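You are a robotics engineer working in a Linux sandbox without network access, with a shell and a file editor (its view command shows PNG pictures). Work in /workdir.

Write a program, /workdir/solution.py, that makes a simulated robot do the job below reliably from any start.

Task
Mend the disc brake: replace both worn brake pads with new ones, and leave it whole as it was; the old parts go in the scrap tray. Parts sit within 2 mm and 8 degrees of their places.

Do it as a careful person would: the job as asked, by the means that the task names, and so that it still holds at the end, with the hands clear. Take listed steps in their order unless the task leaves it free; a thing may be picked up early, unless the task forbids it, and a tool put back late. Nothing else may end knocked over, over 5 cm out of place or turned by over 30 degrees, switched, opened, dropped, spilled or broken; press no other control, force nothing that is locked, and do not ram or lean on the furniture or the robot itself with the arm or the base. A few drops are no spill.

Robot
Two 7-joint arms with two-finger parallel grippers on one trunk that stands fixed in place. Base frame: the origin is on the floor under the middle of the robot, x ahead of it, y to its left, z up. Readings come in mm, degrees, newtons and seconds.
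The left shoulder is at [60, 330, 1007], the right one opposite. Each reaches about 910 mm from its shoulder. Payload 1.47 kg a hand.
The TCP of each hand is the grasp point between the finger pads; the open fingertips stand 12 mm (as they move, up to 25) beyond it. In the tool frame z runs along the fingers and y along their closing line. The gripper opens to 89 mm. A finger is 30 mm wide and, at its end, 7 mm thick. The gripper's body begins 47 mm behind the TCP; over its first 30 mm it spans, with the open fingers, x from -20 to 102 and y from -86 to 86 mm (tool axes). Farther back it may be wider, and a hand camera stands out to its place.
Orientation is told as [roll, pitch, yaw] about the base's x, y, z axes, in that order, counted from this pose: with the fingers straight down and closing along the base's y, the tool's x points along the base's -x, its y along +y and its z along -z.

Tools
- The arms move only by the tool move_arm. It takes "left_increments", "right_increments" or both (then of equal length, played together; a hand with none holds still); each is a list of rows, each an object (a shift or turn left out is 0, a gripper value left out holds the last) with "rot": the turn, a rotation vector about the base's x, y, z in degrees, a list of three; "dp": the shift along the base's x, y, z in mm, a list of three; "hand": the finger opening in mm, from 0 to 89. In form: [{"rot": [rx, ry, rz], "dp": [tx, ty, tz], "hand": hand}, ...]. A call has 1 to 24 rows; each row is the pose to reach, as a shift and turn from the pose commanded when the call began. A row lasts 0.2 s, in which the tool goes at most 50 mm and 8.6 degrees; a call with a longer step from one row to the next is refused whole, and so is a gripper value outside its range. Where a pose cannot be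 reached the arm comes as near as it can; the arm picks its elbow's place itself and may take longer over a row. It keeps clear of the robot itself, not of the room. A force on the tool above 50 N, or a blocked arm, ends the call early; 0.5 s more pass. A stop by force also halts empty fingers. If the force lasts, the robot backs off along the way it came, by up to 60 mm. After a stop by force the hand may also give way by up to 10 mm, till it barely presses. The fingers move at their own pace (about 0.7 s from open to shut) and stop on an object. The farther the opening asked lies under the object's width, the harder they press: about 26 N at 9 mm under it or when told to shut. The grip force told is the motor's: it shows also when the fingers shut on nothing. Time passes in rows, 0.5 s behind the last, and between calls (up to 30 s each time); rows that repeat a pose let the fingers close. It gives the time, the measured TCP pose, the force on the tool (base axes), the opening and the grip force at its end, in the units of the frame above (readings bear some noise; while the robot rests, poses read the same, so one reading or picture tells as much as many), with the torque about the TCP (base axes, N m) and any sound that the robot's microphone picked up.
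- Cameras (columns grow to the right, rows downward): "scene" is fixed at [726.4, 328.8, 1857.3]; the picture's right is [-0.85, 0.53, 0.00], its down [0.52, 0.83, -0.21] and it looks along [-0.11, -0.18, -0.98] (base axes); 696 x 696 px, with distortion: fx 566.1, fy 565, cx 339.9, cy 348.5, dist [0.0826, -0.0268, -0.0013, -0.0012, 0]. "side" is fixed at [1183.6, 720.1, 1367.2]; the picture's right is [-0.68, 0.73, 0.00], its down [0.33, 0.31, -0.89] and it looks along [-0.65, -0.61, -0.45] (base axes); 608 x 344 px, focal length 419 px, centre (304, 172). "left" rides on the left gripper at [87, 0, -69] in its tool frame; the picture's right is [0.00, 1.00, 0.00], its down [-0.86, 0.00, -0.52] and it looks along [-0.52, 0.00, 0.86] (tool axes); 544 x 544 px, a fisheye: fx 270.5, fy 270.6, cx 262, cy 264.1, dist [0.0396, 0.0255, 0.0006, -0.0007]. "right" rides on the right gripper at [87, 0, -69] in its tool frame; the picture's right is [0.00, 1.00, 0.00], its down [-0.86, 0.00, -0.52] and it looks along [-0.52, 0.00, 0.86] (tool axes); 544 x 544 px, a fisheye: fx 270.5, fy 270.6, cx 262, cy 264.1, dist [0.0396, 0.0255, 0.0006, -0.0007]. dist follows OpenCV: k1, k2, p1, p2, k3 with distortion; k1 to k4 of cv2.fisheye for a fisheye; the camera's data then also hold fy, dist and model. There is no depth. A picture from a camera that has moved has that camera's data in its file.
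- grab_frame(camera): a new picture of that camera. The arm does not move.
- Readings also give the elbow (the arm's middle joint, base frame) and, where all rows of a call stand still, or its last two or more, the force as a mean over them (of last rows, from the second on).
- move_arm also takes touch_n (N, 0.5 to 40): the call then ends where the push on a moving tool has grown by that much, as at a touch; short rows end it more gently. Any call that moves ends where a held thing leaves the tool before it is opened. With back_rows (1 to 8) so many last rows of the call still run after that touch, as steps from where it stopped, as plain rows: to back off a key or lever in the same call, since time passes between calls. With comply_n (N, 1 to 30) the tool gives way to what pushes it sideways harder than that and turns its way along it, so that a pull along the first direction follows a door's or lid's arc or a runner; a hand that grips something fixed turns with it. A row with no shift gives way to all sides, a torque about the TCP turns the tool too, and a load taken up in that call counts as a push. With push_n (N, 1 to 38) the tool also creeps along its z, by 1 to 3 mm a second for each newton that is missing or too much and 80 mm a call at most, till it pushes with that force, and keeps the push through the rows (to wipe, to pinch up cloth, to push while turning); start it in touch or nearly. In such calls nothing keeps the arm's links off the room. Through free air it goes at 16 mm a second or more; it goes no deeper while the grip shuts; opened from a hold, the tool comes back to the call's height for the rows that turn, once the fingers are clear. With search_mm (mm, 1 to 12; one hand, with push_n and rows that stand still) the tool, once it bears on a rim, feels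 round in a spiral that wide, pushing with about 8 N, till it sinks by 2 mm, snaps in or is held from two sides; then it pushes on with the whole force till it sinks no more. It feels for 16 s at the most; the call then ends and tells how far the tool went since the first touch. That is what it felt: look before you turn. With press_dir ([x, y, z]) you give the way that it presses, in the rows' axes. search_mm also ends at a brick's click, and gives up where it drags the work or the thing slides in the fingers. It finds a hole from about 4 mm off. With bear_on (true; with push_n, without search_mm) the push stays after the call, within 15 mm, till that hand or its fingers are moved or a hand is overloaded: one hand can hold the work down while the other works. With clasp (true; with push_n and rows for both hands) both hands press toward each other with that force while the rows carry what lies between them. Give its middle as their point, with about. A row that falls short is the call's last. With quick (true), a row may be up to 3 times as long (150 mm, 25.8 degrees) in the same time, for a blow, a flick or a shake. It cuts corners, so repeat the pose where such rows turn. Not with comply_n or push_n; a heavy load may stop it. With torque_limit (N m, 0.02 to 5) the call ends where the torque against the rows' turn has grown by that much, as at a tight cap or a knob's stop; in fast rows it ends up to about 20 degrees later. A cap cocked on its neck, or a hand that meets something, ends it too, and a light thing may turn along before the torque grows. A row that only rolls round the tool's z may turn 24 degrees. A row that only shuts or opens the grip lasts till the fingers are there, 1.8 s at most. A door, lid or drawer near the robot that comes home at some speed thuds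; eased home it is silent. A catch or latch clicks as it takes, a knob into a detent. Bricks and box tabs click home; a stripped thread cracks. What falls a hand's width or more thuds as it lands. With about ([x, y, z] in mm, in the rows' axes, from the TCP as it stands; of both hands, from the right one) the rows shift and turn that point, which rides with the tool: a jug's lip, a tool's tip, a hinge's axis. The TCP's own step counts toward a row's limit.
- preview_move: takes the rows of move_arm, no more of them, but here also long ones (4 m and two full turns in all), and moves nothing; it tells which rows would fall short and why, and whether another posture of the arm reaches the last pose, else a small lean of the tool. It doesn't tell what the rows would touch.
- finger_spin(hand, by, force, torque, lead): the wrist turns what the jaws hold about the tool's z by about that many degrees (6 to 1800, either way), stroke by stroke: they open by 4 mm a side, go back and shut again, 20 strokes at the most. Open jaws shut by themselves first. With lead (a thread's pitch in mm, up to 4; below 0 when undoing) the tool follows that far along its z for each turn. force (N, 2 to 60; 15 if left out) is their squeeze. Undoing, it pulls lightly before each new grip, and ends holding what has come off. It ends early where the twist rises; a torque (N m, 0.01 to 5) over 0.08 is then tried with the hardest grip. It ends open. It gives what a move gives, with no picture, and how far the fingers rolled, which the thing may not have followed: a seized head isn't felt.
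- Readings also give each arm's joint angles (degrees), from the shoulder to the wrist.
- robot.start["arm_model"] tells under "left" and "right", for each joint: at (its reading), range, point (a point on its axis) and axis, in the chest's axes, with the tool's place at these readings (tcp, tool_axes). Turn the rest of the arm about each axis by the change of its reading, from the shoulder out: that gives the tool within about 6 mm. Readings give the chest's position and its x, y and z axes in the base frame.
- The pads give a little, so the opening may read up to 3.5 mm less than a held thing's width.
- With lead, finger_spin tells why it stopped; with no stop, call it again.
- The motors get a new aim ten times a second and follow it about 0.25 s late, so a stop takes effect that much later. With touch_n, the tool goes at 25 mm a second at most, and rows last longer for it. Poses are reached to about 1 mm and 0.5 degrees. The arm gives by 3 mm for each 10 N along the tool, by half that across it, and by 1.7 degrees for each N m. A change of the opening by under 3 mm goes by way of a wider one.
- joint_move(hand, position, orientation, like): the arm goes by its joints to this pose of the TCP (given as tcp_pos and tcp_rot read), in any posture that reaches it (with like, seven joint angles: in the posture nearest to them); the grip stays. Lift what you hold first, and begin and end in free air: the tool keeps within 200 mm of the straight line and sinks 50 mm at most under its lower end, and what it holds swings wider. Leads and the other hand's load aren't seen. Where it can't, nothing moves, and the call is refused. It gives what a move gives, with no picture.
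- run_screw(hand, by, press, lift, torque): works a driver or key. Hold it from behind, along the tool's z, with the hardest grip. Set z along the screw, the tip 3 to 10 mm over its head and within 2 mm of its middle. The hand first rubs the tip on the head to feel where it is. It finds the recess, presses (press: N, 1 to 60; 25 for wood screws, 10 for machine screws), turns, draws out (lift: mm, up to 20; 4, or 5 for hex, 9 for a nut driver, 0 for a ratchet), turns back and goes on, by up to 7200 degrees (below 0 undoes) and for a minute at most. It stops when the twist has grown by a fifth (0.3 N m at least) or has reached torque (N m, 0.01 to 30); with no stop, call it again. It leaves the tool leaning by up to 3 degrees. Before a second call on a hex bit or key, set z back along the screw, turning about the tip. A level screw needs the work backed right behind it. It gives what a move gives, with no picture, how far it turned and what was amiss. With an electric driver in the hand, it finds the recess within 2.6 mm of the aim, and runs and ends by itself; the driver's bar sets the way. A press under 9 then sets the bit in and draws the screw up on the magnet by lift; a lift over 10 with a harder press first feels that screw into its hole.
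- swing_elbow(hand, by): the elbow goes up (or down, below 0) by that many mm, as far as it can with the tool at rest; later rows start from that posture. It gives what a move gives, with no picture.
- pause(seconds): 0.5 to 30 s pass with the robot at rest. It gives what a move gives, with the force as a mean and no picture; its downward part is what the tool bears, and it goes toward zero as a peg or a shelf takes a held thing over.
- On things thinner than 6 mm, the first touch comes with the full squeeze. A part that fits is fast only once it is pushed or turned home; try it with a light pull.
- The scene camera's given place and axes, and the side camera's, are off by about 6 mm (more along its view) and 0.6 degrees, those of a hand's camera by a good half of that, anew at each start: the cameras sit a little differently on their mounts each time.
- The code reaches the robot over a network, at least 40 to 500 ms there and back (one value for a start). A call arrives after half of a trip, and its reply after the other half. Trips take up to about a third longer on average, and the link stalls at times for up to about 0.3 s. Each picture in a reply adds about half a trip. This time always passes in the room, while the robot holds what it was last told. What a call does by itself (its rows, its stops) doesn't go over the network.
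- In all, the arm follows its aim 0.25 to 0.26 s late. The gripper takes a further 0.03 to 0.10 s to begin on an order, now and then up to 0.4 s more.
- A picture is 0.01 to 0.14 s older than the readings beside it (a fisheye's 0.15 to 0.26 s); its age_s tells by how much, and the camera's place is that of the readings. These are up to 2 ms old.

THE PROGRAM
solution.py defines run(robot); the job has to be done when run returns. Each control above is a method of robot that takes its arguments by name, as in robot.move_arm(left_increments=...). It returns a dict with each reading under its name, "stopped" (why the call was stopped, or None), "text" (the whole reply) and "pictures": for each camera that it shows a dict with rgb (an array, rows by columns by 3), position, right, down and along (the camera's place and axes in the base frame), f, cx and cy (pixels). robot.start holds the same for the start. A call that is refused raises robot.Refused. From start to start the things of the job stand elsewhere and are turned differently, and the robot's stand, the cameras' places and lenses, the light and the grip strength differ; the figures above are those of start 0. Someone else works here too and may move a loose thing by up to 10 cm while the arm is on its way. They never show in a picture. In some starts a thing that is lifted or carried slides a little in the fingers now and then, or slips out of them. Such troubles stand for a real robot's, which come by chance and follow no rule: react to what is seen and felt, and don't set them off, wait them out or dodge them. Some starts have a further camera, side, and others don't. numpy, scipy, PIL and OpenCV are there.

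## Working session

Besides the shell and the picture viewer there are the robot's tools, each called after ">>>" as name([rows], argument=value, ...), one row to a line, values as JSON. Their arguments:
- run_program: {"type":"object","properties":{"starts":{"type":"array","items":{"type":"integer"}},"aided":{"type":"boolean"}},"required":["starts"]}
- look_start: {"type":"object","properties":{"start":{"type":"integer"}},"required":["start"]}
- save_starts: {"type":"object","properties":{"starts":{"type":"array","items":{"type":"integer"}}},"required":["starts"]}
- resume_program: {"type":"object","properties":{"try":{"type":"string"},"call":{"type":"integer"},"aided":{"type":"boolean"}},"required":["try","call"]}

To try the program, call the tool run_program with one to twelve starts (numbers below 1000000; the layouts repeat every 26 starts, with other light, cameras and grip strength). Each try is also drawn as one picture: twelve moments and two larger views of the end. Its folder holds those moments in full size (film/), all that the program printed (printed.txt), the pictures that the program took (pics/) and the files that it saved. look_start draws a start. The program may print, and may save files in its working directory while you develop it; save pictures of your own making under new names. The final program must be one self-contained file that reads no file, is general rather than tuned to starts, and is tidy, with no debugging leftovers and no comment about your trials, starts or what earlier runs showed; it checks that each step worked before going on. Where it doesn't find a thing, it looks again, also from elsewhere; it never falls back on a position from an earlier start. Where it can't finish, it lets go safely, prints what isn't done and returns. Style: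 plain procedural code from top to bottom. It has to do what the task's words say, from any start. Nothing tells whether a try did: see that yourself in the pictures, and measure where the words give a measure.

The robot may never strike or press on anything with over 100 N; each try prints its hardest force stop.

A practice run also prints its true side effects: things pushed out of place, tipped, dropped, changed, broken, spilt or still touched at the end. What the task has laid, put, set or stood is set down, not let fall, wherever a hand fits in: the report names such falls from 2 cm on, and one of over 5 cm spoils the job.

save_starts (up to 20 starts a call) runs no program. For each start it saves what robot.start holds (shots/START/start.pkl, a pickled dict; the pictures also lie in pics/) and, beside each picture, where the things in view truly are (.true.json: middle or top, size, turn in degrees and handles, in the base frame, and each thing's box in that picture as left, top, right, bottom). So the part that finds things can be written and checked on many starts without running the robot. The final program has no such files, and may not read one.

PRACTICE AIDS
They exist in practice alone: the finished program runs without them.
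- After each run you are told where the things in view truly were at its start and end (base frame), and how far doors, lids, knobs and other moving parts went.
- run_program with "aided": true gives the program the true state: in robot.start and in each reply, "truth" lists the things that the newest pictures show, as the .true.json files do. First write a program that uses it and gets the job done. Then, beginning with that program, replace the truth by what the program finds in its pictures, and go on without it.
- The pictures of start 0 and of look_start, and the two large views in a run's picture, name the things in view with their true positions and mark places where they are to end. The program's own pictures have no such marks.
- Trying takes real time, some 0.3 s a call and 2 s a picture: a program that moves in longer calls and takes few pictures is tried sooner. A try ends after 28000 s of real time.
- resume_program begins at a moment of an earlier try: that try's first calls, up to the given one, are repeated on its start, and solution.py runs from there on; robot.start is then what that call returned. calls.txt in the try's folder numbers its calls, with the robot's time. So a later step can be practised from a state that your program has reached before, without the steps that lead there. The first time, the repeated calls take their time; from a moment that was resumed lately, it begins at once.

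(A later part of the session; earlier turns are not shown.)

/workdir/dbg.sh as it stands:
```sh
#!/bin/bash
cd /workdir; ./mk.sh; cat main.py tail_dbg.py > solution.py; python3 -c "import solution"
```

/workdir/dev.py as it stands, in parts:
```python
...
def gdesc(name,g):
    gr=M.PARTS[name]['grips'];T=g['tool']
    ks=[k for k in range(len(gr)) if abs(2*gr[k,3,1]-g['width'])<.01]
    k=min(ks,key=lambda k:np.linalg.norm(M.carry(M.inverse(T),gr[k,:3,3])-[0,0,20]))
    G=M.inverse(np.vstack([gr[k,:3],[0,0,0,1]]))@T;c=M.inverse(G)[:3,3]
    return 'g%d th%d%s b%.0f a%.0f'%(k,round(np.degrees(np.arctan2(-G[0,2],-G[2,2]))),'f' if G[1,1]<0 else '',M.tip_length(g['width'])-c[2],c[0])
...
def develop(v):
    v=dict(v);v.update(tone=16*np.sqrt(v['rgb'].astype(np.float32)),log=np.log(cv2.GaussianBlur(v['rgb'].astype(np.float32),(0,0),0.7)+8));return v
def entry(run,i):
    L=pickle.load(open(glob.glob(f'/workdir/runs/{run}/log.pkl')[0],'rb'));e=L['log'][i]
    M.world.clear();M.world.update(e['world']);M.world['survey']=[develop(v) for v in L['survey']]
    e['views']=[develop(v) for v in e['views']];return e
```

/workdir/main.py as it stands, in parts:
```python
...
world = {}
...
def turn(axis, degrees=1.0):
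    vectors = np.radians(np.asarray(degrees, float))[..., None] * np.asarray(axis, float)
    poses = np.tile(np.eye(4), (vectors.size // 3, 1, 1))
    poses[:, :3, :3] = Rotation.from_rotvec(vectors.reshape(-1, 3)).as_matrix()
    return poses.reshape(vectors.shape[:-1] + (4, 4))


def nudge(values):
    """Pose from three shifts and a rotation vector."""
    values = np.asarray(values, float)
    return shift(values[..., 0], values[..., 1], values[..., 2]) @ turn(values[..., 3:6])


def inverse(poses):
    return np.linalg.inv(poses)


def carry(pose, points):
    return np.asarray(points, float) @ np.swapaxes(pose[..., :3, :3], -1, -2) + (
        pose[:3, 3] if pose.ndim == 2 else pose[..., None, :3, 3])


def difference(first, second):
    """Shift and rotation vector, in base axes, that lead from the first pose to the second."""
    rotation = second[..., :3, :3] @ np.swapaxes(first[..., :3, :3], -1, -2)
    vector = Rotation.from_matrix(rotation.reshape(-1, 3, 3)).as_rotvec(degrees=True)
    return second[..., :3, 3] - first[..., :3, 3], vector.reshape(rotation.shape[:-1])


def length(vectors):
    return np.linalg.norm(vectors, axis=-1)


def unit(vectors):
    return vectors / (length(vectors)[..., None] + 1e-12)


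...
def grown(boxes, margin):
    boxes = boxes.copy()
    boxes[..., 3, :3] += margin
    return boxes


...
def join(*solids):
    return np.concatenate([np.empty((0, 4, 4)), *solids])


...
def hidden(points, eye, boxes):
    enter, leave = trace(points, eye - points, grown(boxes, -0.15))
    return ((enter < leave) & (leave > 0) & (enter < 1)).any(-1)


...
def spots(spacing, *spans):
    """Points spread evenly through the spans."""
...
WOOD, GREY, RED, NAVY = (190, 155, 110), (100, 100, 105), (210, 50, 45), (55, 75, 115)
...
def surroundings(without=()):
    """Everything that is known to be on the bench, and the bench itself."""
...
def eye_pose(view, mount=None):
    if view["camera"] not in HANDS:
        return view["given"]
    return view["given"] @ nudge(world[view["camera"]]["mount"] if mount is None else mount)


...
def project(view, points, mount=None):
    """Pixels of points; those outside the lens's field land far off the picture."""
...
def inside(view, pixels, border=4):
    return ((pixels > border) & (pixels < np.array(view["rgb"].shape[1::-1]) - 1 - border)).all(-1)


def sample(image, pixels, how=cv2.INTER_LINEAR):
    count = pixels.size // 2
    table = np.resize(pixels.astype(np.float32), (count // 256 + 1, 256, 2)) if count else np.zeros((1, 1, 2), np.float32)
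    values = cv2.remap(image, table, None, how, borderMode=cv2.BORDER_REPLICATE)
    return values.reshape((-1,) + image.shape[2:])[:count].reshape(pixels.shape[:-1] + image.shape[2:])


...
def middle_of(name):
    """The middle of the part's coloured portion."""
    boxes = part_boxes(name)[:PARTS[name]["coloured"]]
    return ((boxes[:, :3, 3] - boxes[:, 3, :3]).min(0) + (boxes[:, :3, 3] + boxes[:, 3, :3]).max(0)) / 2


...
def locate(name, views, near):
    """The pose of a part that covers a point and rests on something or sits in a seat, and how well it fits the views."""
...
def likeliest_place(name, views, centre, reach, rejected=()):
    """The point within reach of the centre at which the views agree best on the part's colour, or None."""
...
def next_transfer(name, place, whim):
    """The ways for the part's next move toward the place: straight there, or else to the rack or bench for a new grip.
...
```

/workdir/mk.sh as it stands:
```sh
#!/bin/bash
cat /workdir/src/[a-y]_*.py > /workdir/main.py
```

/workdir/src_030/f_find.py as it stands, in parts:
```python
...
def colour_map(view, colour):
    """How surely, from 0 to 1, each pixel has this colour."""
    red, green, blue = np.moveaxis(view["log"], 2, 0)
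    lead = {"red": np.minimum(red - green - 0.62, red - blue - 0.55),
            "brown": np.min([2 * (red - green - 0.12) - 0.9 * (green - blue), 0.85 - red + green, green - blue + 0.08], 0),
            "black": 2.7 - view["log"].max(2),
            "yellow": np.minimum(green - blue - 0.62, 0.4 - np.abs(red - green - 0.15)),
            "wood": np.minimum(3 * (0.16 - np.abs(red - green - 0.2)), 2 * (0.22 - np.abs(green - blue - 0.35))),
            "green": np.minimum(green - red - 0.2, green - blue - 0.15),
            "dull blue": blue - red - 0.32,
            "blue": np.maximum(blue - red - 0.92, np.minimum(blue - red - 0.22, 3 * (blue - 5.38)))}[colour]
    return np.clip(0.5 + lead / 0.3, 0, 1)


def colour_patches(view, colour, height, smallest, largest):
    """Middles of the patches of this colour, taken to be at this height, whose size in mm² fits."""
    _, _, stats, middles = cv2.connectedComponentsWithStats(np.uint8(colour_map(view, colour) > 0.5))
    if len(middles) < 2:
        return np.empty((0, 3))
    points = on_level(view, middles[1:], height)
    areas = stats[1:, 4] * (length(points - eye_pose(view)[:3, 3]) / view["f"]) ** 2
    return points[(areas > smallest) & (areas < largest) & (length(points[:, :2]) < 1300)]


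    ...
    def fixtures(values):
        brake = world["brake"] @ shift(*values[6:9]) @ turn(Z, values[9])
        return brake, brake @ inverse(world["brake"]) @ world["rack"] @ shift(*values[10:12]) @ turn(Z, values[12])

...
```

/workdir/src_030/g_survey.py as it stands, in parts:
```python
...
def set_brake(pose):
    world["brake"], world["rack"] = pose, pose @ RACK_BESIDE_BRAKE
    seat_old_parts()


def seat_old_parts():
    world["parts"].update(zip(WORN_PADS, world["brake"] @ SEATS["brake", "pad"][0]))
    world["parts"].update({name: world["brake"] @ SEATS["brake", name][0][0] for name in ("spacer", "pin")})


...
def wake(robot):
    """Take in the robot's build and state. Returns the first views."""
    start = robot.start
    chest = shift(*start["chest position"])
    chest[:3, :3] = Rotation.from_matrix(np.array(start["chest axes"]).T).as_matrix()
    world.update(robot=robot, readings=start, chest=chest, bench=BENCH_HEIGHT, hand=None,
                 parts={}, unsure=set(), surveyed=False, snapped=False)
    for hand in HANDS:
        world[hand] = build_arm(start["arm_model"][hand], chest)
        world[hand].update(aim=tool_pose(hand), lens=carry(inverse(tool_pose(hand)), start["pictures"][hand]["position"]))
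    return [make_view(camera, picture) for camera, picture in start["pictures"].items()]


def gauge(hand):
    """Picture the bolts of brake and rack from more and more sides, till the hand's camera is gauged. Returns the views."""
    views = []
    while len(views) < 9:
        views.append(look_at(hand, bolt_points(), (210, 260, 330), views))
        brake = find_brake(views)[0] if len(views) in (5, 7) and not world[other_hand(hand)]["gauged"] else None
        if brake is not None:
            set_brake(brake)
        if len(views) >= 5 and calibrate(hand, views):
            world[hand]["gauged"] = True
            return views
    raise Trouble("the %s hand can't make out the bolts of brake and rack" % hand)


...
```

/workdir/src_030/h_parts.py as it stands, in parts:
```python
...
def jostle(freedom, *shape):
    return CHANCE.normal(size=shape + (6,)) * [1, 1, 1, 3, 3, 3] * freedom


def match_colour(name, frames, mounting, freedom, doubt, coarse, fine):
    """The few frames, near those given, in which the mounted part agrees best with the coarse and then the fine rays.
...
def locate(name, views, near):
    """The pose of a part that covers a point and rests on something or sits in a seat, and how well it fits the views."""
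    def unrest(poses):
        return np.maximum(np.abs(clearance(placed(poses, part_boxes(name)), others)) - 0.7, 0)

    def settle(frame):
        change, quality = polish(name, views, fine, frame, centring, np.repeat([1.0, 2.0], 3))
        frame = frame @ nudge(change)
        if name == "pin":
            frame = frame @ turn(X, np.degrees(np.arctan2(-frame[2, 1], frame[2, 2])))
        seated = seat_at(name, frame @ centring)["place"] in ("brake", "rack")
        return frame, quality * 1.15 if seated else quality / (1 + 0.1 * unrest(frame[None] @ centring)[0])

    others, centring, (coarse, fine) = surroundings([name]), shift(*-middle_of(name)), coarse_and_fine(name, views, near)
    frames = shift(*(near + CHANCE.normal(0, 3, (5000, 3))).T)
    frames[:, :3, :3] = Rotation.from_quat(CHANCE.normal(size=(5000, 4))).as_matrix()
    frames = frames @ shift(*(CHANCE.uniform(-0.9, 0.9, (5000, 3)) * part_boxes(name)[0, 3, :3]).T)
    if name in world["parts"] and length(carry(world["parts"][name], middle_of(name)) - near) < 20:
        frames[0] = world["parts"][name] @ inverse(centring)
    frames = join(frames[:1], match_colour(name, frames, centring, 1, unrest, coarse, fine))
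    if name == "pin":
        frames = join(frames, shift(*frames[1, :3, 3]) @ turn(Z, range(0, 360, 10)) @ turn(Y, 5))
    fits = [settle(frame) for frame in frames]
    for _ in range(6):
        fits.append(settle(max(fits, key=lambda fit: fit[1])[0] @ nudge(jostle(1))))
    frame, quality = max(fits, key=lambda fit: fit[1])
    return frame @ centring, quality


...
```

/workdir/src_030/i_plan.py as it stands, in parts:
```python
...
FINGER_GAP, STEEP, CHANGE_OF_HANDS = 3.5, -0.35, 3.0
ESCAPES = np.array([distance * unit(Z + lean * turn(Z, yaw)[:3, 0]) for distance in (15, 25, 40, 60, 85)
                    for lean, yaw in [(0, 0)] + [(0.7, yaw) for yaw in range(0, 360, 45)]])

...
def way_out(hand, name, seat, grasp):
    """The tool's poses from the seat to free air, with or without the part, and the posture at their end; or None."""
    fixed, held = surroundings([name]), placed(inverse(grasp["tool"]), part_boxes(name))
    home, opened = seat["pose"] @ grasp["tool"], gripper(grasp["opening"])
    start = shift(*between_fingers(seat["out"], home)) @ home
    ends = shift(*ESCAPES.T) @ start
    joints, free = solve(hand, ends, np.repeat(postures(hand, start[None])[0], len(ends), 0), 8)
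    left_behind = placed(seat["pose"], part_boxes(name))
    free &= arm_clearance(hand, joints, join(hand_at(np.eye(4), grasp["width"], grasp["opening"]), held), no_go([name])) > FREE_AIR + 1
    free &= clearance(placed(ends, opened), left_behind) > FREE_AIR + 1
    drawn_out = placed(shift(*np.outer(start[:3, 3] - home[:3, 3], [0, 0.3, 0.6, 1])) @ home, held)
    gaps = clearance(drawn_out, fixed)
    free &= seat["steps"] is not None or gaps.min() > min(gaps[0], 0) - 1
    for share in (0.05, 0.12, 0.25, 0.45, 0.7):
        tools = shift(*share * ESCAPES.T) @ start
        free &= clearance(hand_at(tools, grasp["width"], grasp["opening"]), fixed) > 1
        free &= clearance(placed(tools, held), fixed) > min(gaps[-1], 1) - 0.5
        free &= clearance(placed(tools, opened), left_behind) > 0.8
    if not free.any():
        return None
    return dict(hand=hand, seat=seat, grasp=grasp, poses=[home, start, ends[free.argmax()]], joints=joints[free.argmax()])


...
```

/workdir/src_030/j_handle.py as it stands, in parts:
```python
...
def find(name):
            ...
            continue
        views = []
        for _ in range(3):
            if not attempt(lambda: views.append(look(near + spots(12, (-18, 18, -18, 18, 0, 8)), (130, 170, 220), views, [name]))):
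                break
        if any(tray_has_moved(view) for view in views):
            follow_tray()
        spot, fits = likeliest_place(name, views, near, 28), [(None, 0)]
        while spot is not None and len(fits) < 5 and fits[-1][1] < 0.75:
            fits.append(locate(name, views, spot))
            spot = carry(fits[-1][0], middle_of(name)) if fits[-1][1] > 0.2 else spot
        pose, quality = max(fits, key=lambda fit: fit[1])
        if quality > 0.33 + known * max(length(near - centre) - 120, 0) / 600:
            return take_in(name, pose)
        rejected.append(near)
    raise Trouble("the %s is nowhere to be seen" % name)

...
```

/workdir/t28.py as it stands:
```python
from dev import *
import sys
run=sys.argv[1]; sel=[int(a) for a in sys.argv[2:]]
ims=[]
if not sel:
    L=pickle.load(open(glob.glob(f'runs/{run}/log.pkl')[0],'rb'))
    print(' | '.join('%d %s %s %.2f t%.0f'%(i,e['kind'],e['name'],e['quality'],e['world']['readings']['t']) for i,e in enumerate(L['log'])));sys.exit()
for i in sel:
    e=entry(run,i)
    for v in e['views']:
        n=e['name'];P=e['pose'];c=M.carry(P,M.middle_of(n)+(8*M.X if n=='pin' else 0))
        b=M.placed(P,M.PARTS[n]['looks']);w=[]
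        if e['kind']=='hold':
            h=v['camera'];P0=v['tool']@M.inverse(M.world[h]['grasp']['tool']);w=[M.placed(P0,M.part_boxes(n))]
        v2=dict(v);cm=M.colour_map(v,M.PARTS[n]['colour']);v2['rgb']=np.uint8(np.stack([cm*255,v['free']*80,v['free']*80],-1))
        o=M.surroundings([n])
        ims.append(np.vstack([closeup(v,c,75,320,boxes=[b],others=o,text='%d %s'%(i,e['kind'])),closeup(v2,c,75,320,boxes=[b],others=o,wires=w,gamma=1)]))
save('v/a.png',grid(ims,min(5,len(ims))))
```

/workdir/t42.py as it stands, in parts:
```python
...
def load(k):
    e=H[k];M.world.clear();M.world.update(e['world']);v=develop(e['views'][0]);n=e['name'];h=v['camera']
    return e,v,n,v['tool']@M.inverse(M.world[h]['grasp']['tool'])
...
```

```bash
cd /workdir; python3 - <<'E'
def sub(p,a,b):
    s=open(p).read();assert s.count(a)==1,(p,a,s.count(a));open(p,'w').write(s.replace(a,b))
sub('src/f_find.py','''    red, green, blue = np.moveaxis(view["log"], 2, 0)''','''    red, green, blue = np.moveaxis(view["log"] - world["casts"].get(view["camera"], 0), 2, 0)''')
sub('src/f_find.py','2 * (red - green - 0.12) - 0.9','2 * (red - green - 0.145) - 0.9')
sub('src/f_find.py','''def colour_patches(''','''def balance(views):
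    """Take the colour cast of the views' camera from the bench round the fixtures."""
    points, logs = carry(world["brake"], spots(12, (-170, 90, -190, 100, 0, 0))), []
    for view in views:
        pixels = project(view, points)
        shown = inside(view, pixels) * sample(view["free"], pixels) * ~hidden(points, eye_pose(view)[:3, 3], grown(surroundings()[1:], 5))
        logs.extend(sample(view["log"], pixels)[shown > 0])
    if len(logs) > 40:
        casts = np.array(logs) - np.log(np.array(WOOD) + 8)
        world["casts"][views[0]["camera"]] = np.float32(np.median(casts - casts[:, 1:2], 0))


def colour_patches(''')
sub('src/g_survey.py','''                 parts={}, unsure=set(),''','''                 parts={}, casts={}, unsure=set(),''')
sub('src/g_survey.py','''            world[hand]["gauged"] = True
''','''            world[hand]["gauged"] = True
            balance(views)
''')
sub('src/k_run.py','''    seat_old_parts()
    world["tray"]''','''    seat_old_parts()
    balance(views[-1:])
    world["tray"]''')
sub('src/i_plan.py','''ESCAPES = np.array([distance * unit(Z + lean * turn(Z, yaw)[:3, 0]) for distance in (15, 25, 40, 60, 85)
                    for lean, yaw in [(0, 0)] + [(0.7, yaw) for yaw in range(0, 360, 45)]])''','''ESCAPES = np.array(sorted([distance * unit(Z + lean * turn(Z, yaw)[:3, 0]) for distance in (15, 25, 40, 60, 85)
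                           for lean, yaw in [(0, 0)] + [(0.7, yaw) for yaw in range(0, 360, 45)]],
                          key=lambda escape: escape[2] + 2 * length(escape[:2])))''')
sub('src/i_plan.py','''    for share in (0.05, 0.12, 0.25, 0.45, 0.7):''','''    for share in (0.05, 0.11, 0.18, 0.26, 0.36, 0.5, 0.7):''')
sub('src/i_plan.py','min(gaps[-1], 1) - 0.5','min(gaps[-1], 3) - 0.5')
s=open('dev.py').read()
s+='''
def rebalance(views):
    M.world['casts']={}
    for cam in {v['camera'] for v in views}: M.balance([v for v in views if v['camera']==cam])
M.world.setdefault('casts',{})
class _W(dict):
    def __missing__(s,k):
        if k=='casts': s[k]={};return s[k]
        raise KeyError(k)
M.world=_W(M.world)
'''
open('dev.py','w').write(s)
E
./mk.sh; python3 -c "import numpy as np;print(np.log(np.array((190,155,110))+8.)-np.log(163))"
cat > t61.py <<'E'
from dev import *
import sys
for run in sys.argv[1:]:
    L=pickle.load(open(f'runs/{run}/log.pkl','rb'));S=[develop(v) for v in L['survey']]
    log=L['log'];out=[];cast=None
    for i,e in enumerate(log):
        if e['kind']!='locate' or (i and log[i-1]['kind']=='locate' and log[i-1]['world']['readings']['t']==e['world']['readings']['t']): continue
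        grp=[x for x in log[i:i+4] if x['kind']=='locate' and x['world']['readings']['t']==e['world']['readings']['t']]
        old=max(grp,key=lambda x:x['quality'])
        M.world.clear();M.world.update(e['world']);V=[develop(v) for v in e['views']];n=e['name']
        if V[0]['camera']==S[0]['camera']: rebalance(S[-5:]);cast=M.world['casts']
        else: rebalance(V)
        near=M.carry(old['pose'],M.middle_of(n));spot=M.likeliest_place(n,V,near,28);fits=[(None,0)]
        while spot is not None and len(fits)<5 and fits[-1][1]<.75:
            fits.append(M.locate(n,V,spot));spot=M.carry(fits[-1][0],M.middle_of(n)) if fits[-1][1]>.2 else spot
        P,q=max(fits,key=lambda f:f[1])
        d=(99,99) if P is None else (M.length(M.carry(P,M.middle_of(n))-near),M.length(M.difference(P,old['pose'])[1]))
        out.append('%d%s %.2f>%.2f%s'%(i,n.split()[-2][0] if ' ' in n else n[0].upper(),old['quality'],q,' !%.0fmm %.0fd'%d if d[0]>1.5 or (d[1]>6 and n not in('spacer',)) else ''))
        if len(out)>22: break
    print(run,{k:v.round(2) for k,v in cast.items()},' | '.join(out),flush=True)
E
export OMP_NUM_THREADS=1; (python3 t61.py 030_start131 029_start113 028_start128 030_start138 029_start112 > out/a 2>&1 &); python3 t61.py 030_start132 028_start116 028_start109 029_start106 030_start135 029_start105 029_start111 > out/b 2>&1; cat out/a out/b
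```

```text
[ 0.19451683  0.         -0.32306558]
030_start131 {'right': array([ 0.06,  0.  , -0.03], dtype=float32)} 0n 1.11>1.14 | 2n 1.03>1.09 | 5n 1.00>1.05 | 8n 1.05>1.14 | 10P 1.04>1.04 | 12S 1.12>1.12 | 14w 1.35>1.28 | 15w 1.62>1.51 | 17w 0.42>1.29 !20mm 179d | 22w 0.42>1.42 !17mm 175d | 27w 1.63>1.49 | 30w 0.33>1.45 !14mm 153d | 34w 0.40>1.49 !16mm 178d | 39w 0.32>1.47 !13mm 173d | 43w 0.35>1.45 !15mm 173d | 48w 0.30>1.48 !14mm 163d | 52w 0.34>1.29 !16mm 178d | 57w 0.28>1.28 !14mm 162d | 61w 0.39>1.38 !17mm 173d | 65w 0.51>1.37 !17mm 179d | 70w 0.33>1.37 !19mm 174d | 74w 0.36>1.24 !17mm 173d | 79w 0.53>1.38 !17mm 171d
029_start113 {'right': array([ 0.15,  0.  , -0.1 ], dtype=float32)} 0n 0.99>1.06 | 1n 0.86>0.88 | 4n 0.99>1.16 | 6P 1.09>1.02 | 8S 1.00>0.89 !2mm 180d | 10w 1.23>1.14 | 12w 1.41>1.25 | 18n 0.95>1.13
028_start128 {'right': array([ 0.07,  0.  , -0.07], dtype=float32)} 0n 0.95>1.00 | 1n 0.77>0.92 | 3P 0.97>0.89 | 5S 0.89>1.07 | 7w 1.13>1.04 | 9w 1.19>1.14 | 12n 1.06>1.11 | 15n 0.96>1.23 | 21n 1.03>1.05 | 24n 0.86>1.10 | 34P 0.45>1.02 !0mm 179d | 38P 0.51>0.53 !2mm 82d | 42P 0.45>0.50 !47mm 93d | 46P 0.37>0.33 | 50P 0.45>0.46 !30mm 2d
030_start138 {'right': array([-0.01,  0.  , -0.03], dtype=float32)} 0n 1.02>1.05 | 1n 1.22>1.22 | 3P 1.28>1.31 | 5S 1.05>1.05 | 7w 1.25>1.23 | 10w 1.09>0.79 !1mm 180d | 13n 1.08>1.09 | 15n 1.08>1.10 | 17n 1.05>1.05 | 22n 1.12>1.11 | 25n 1.11>1.11 | 30n 1.06>1.10 | 33n 1.12>1.13
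029_start112 {'right': array([ 0.  ,  0.  , -0.07], dtype=float32)} 0n 0.91>0.97 | 2n 1.05>1.05 | 4P 1.21>1.06 | 6S 1.00>0.99 | 8w 1.37>1.36 | 11w 1.32>1.34 | 14n 1.11>1.14 | 17n 1.21>1.23 | 23n 1.19>1.26
030_start132 {'right': array([ 0.08,  0.  , -0.12], dtype=float32)} 0n 0.98>1.09 | 1n 0.93>0.97 | 3P 1.42>1.23 | 5S 1.08>1.05 | 7w 1.36>1.32 | 9w 0.94>0.89 | 11n 0.85>0.97 | 14n 1.13>1.17 | 17n 1.07>1.17 | 23n 1.04>1.14
028_start116 {'right': array([-0.06,  0.  ,  0.09], dtype=float32)} 0n 1.20>1.15 | 1n 1.20>1.20 | 3P 0.92>1.19 | 5S 0.87>1.03 | 7w 1.08>1.02 | 9w 1.17>1.14 | 12n 1.09>1.04 | 15n 1.05>1.13 | 21n 1.21>1.14 | 24n 1.15>1.21
028_start109 {'right': array([ 0.06,  0.  , -0.09], dtype=float32)} 0n 1.08>1.14 | 1n 1.03>1.06 | 4n 1.10>1.13 | 7n 0.94>1.16 | 9P 1.17>1.19 | 11S 1.00>1.22 | 13w 0.90>0.83 | 15w 1.08>1.03 | 21n 1.11>1.15 | 24n 0.87>1.09 | 34P 0.39>0.85 !2mm 179d | 38P 0.40>0.87 !1mm 90d | 42P 0.52>0.98 !1mm 147d | 46P 0.00>0.00 !99mm 99d | 50P 0.49>1.02 !3mm 155d | 55P 0.63>1.01 !1mm 103d | 59P 0.00>0.00 !99mm 99d | 63P 0.45>1.21 !0mm 8d
029_start106 {'right': array([ 0.01,  0.  , -0.  ], dtype=float32)} 0n 1.03>1.01 | 1n 0.99>1.02 | 3P 1.18>1.13 | 5S 1.16>1.17 | 9w 0.00>0.00 !99mm 99d | 13w 1.55>1.50 | 16w 1.29>1.25 | 18w 1.11>1.01 | 21n 1.06>1.08 | 24n 1.14>1.15 | 26n 1.10>1.13 | 28n 1.26>1.24 | 31n 1.14>1.15 | 34n 1.11>1.11 | 42n 1.02>1.00 | 45n 1.19>1.19
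030_start135 {'right': array([-0.  ,  0.  , -0.03], dtype=float32)} 0n 1.00>0.99 | 1n 1.11>1.12 | 4n 1.24>1.25 | 6n 1.00>1.00 | 9n 1.17>1.19 | 11P 1.30>1.15 | 13S 1.21>1.16 | 15w 0.98>0.97 | 17w 1.11>1.07 | 23n 1.03>1.02 | 27n 0.69>0.67 !1mm 6d | 33n 1.14>1.19 | 41P 0.88>0.77 | 44P 1.04>1.03
029_start105 {'right': array([-0.02,  0.  ,  0.02], dtype=float32)} 0n 1.25>1.21 | 1n 1.20>1.16 | 4n 1.12>1.12 | 8n 1.24>1.25 | 10P 0.99>1.01 | 12S 0.96>0.98 | 14w 1.24>1.22 | 16w 1.41>1.41 | 18n 0.10>0.96 !70mm 138d | 22n 1.01>0.93 | 25n 1.09>1.09 | 29n 1.19>1.19 | 33n 1.08>1.04 | 34n 1.04>1.03 | 35n 0.92>0.91
029_start111 {'right': array([-0.04,  0.  ,  0.02], dtype=float32)} 0n 1.10>1.09 | 1n 1.17>1.14 | 4n 1.17>1.16 | 6n 1.12>1.10 | 9n 1.14>1.13 | 11n 0.19>1.16 !25mm 126d | 15n 1.08>1.09 | 18n 1.31>1.27 | 20P 1.25>1.27 | 22S 1.06>1.05 | 24w 1.31>1.30 | 26w 1.36>1.40 | 30n 1.03>1.04 | 33n 1.14>1.07
```

```bash
cd /workdir; cat > t62.py <<'E'
from dev import *
import sys
for a in sys.argv[1:]:
    run,i=a.split(':');e=entry(run,int(i));V=e['views'];n=e['name'];rebalance(M.world['survey'][-5:] if V[0]['camera']==M.world['survey'][0]['camera'] else V)
    M.world['parts'].pop(n,None)
    near=M.carry(e['pose'],M.middle_of(n));spot=M.likeliest_place(n,V,near,28)
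    F=[M.locate(n,V,spot) for _ in range(10)];P=max(F,key=lambda f:f[1])[0]
    print(a,n,' '.join('%.2f%s'%(q,'(%.0f)'%M.length(M.difference(p,P)[1]) if M.length(M.difference(p,P)[1])>6 else '') for p,q in F),flush=True)
E
export OMP_NUM_THREADS=1; (python3 t62.py 030_start138:10 030_start132:9 028_start109:13 030_start135:27 030_start131:0 029_start105:35 > out/a 2>&1 &); python3 t62.py 028_start128:1 029_start113:1 030_start132:11 030_start135:41 029_start112:0 030_start131:17 > out/b 2>&1; sleep 10; cat out/a out/b; python3 t28.py 030_start138 10
```

```text
030_start138:10 second worn pad 1.08 1.08 1.09 0.59(179) 0.24(174) 1.09 1.07 1.08 1.09 1.08
030_start132:9 second worn pad 0.88 0.90 0.90 0.90 0.90 0.89 0.90 0.90 0.90 0.89
028_start109:13 first worn pad 0.83 0.84 0.83 0.83 0.83 0.84 0.83 0.83 0.83 0.83
030_start135:27 second new pad 0.66 0.63 0.65 0.71 0.63 0.63 0.69 0.66 0.65 0.64(7)
030_start131:0 first new pad 0.61(180) 0.60(180) 1.16 0.60(180) 1.15 1.14 1.15 0.56(179) 1.15 1.15
029_start105:35 first new pad 0.89 0.90 0.89 0.91 0.91 0.91 0.89 0.91 0.92 0.90
028_start128:1 second new pad 0.93 0.93 0.92 0.92 0.93 0.93 0.92 0.93 0.94 0.93
029_start113:1 second new pad 0.86 0.88 0.92 0.91 0.91 0.92 0.90 0.94 0.89 0.90
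030_start132:11 first new pad 0.97 0.99 0.96 0.97 0.96 0.98 0.97 0.97 0.98 0.96
030_start135:41 pin 0.77 0.77 0.75 0.77 0.79 0.77 0.72 0.74 0.78 0.76
029_start112:0 first new pad 0.99 1.01 0.98 0.99 0.99 0.99 0.99 0.50(174) 1.00 0.98
030_start131:17 second worn pad 1.30 1.30 1.30 1.28 1.26 1.30 1.31 1.30 1.32 1.29
```

```bash
cd /workdir; python3 - <<'E'
def sub(p,a,b):
    s=open(p).read();assert s.count(a)==1,(p,a,s.count(a));open(p,'w').write(s.replace(a,b))
sub('src/h_parts.py','''    fits = [settle(frame) for frame in frames]
    for _ in range(6):''','''    fits = [settle(frame) for frame in frames]
    flipped = max(fits, key=lambda fit: fit[1])[0] @ turn(np.eye(3), 180) @ nudge(3 * jostle(1, 200, 3))
    fits += [settle(frame) for frame in match_colour(name, flipped.reshape(-1, 4, 4), centring, 1, unrest, coarse, fine)]
    for _ in range(6):''')
sub('src/j_handle.py','fits[-1][1] < 0.75','fits[-1][1] < 0.85')
E
./mk.sh; export OMP_NUM_THREADS=1; (python3 t62.py 030_start138:10 030_start132:9 030_start135:27 030_start131:0 > out/a 2>&1 &); time python3 t62.py 030_start135:41 029_start112:0 030_start131:17 030_start131:0 > out/b 2>&1; sleep 10; cat out/a out/b
```

```text
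030_start138:10 second worn pad 1.08 1.08 1.10 1.08 1.08 1.09 1.09 1.08 1.10 1.09
030_start132:9 second worn pad 0.89 0.89 0.90 0.91 0.89 0.88 0.88 0.90 0.92 0.89
030_start135:27 second new pad 0.64 0.70 0.64 0.69 0.63 0.65 0.64 0.64 0.69 0.64
030_start131:0 first new pad 1.15 1.15 1.15 1.16 1.15 1.15 1.15 0.47(173) 1.15 1.15
030_start135:41 pin 0.79 0.78 0.79 0.76 0.79 0.79 0.78 0.77 0.78 0.74
029_start112:0 first new pad 0.99 0.98 0.99 1.00 1.00 0.99 1.01 0.99 1.00 0.98
030_start131:17 second worn pad 1.29 1.29 1.30 1.31 1.30 1.28 1.31 1.32 1.31 1.26
030_start131:0 first new pad 1.15 1.15 1.15 1.16 1.15 1.15 1.15 0.47(173) 1.15 1.15
real	2m49.514s
user	2m47.592s
sys	0m0.606s
```

```bash
cd /workdir; cat t59.py; cat > t63.py <<'E'
from dev import *
import time
W=M.world
for i in (22,35):
  e=entry('029_start105',i);n=e['name'];W['parts'][n]=P=e['pose'];W['unsure'].discard(n);print(n,(M.inverse(W['brake'])@P).round(2))
  for whim in (0,2):
    t=time.time()
    try:
        a,b=M.next_transfer(n,'brake',whim);print(i,b['seat']['place'],b['hand'],gdesc(n,b['grasp']) if b['grasp']['width'] else 'DRAG',time.time()-t)
    except M.Trouble as x: print(i,x,time.time()-t)
E
OMP_NUM_THREADS=1 python3 t63.py; python3 t28.py 029_start105 22
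```

```text
# first-step feasibility on the drop set
import sys
a,b=int(sys.argv[1]),sys.argv[2:];sys.argv=sys.argv[:1]+['0']
from t58 import *
import dry;_nt=dry._nt
D=pickle.load(open('drops1.pkl','rb'))+pickle.load(open('drops2.pkl','rb'))
M.attempt=lambda f,*x:True
sel=[int(x) for x in b] if b else range(a,len(D),2)
for i in sel:
    s,name,P=D[i]
    if name=='pin': P=P@M.turn(M.X,np.degrees(np.arctan2(-P[2,1],P[2,2])))
    state(s,name);W['parts'][name]=P;t=time.time();OUT.clear();N[0]=0
    try:
        r=_nt(name,'tray' if 'worn' in name else 'brake',0);g=r[1]['grasp']
        k='DRAG' if not g['width'] else 'square' if min(abs(g['opening']-g['width']-7),1)<.01 else 'skew%.0f'%(3*(g['opening']-g['width']-7))
    except M.Trouble: k='FAIL'
    print(i,s,name,pd(P),k+('T' if k not in('FAIL','DRAG') and r[1]['seat']['place']=='bench' and M.heights(M.placed(r[1]['seat']['pose'],M.part_boxes(name)))[0].min()>W['bench']+7 else ''),'%.0fs'%(time.time()-t),flush=True)
first new pad [[   0.38   -0.9     0.23  -18.34]
 [  -0.08    0.21    0.97 -109.42]
 [  -0.92   -0.38    0.01   17.  ]
 [   0.      0.      0.      1.  ]]
22 there is no way to move the first new pad 17.789642095565796
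22 there is no way to move the first new pad 17.50713539123535
first new pad [[   0.37   -0.9     0.23  -18.3 ]
 [  -0.08    0.21    0.97 -109.39]
 [  -0.93   -0.38    0.01   17.17]
 [   0.      0.      0.      1.  ]]
35 bench right g5 th-95 b6 a7 12.595213413238525
35 bench right g5 th-87 b6 a4 16.638029098510742
```

View /workdir/v/a.png

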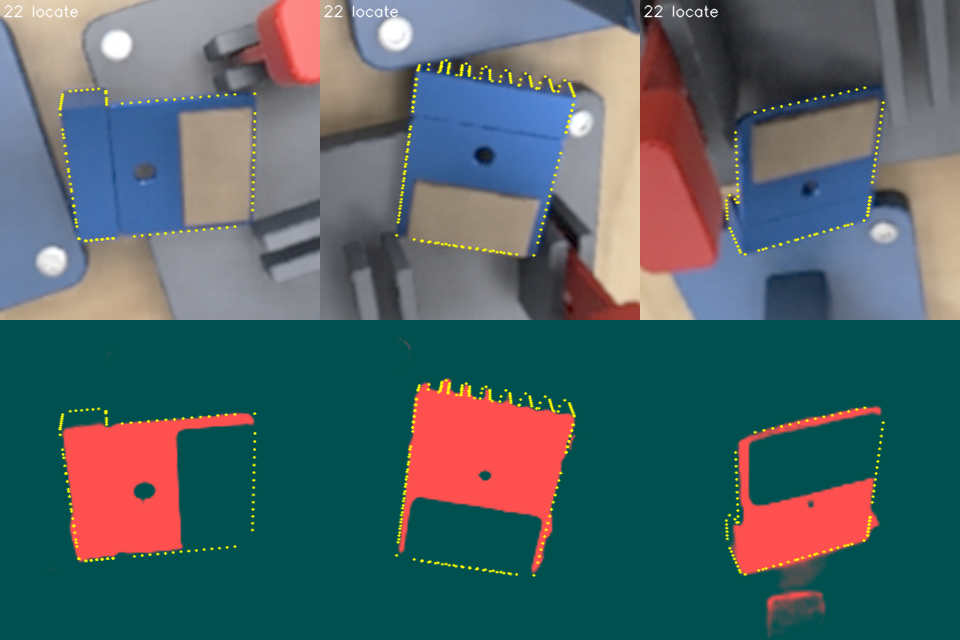

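```bash
cd /workdir; export OMP_NUM_THREADS=1; (timeout 550 python3 dry.py 6 7 8 > out/a 2>&1 &) ; timeout 550 python3 dry.py 9 13 20 > out/b 2>&1; sleep 20; cat out/a out/b | grep -E "==|Setback|Not|DRAG|Error"; ./dbg.sh; rm -rf src_031; cp -r src src_031
```

```text
== 6 right n 11 19s
== 7 right n 12 29s
== 8 right n 11 16s
== 9 right n 10 10s
== 13 right n 12 31s
== 20 right n 12 30s
```

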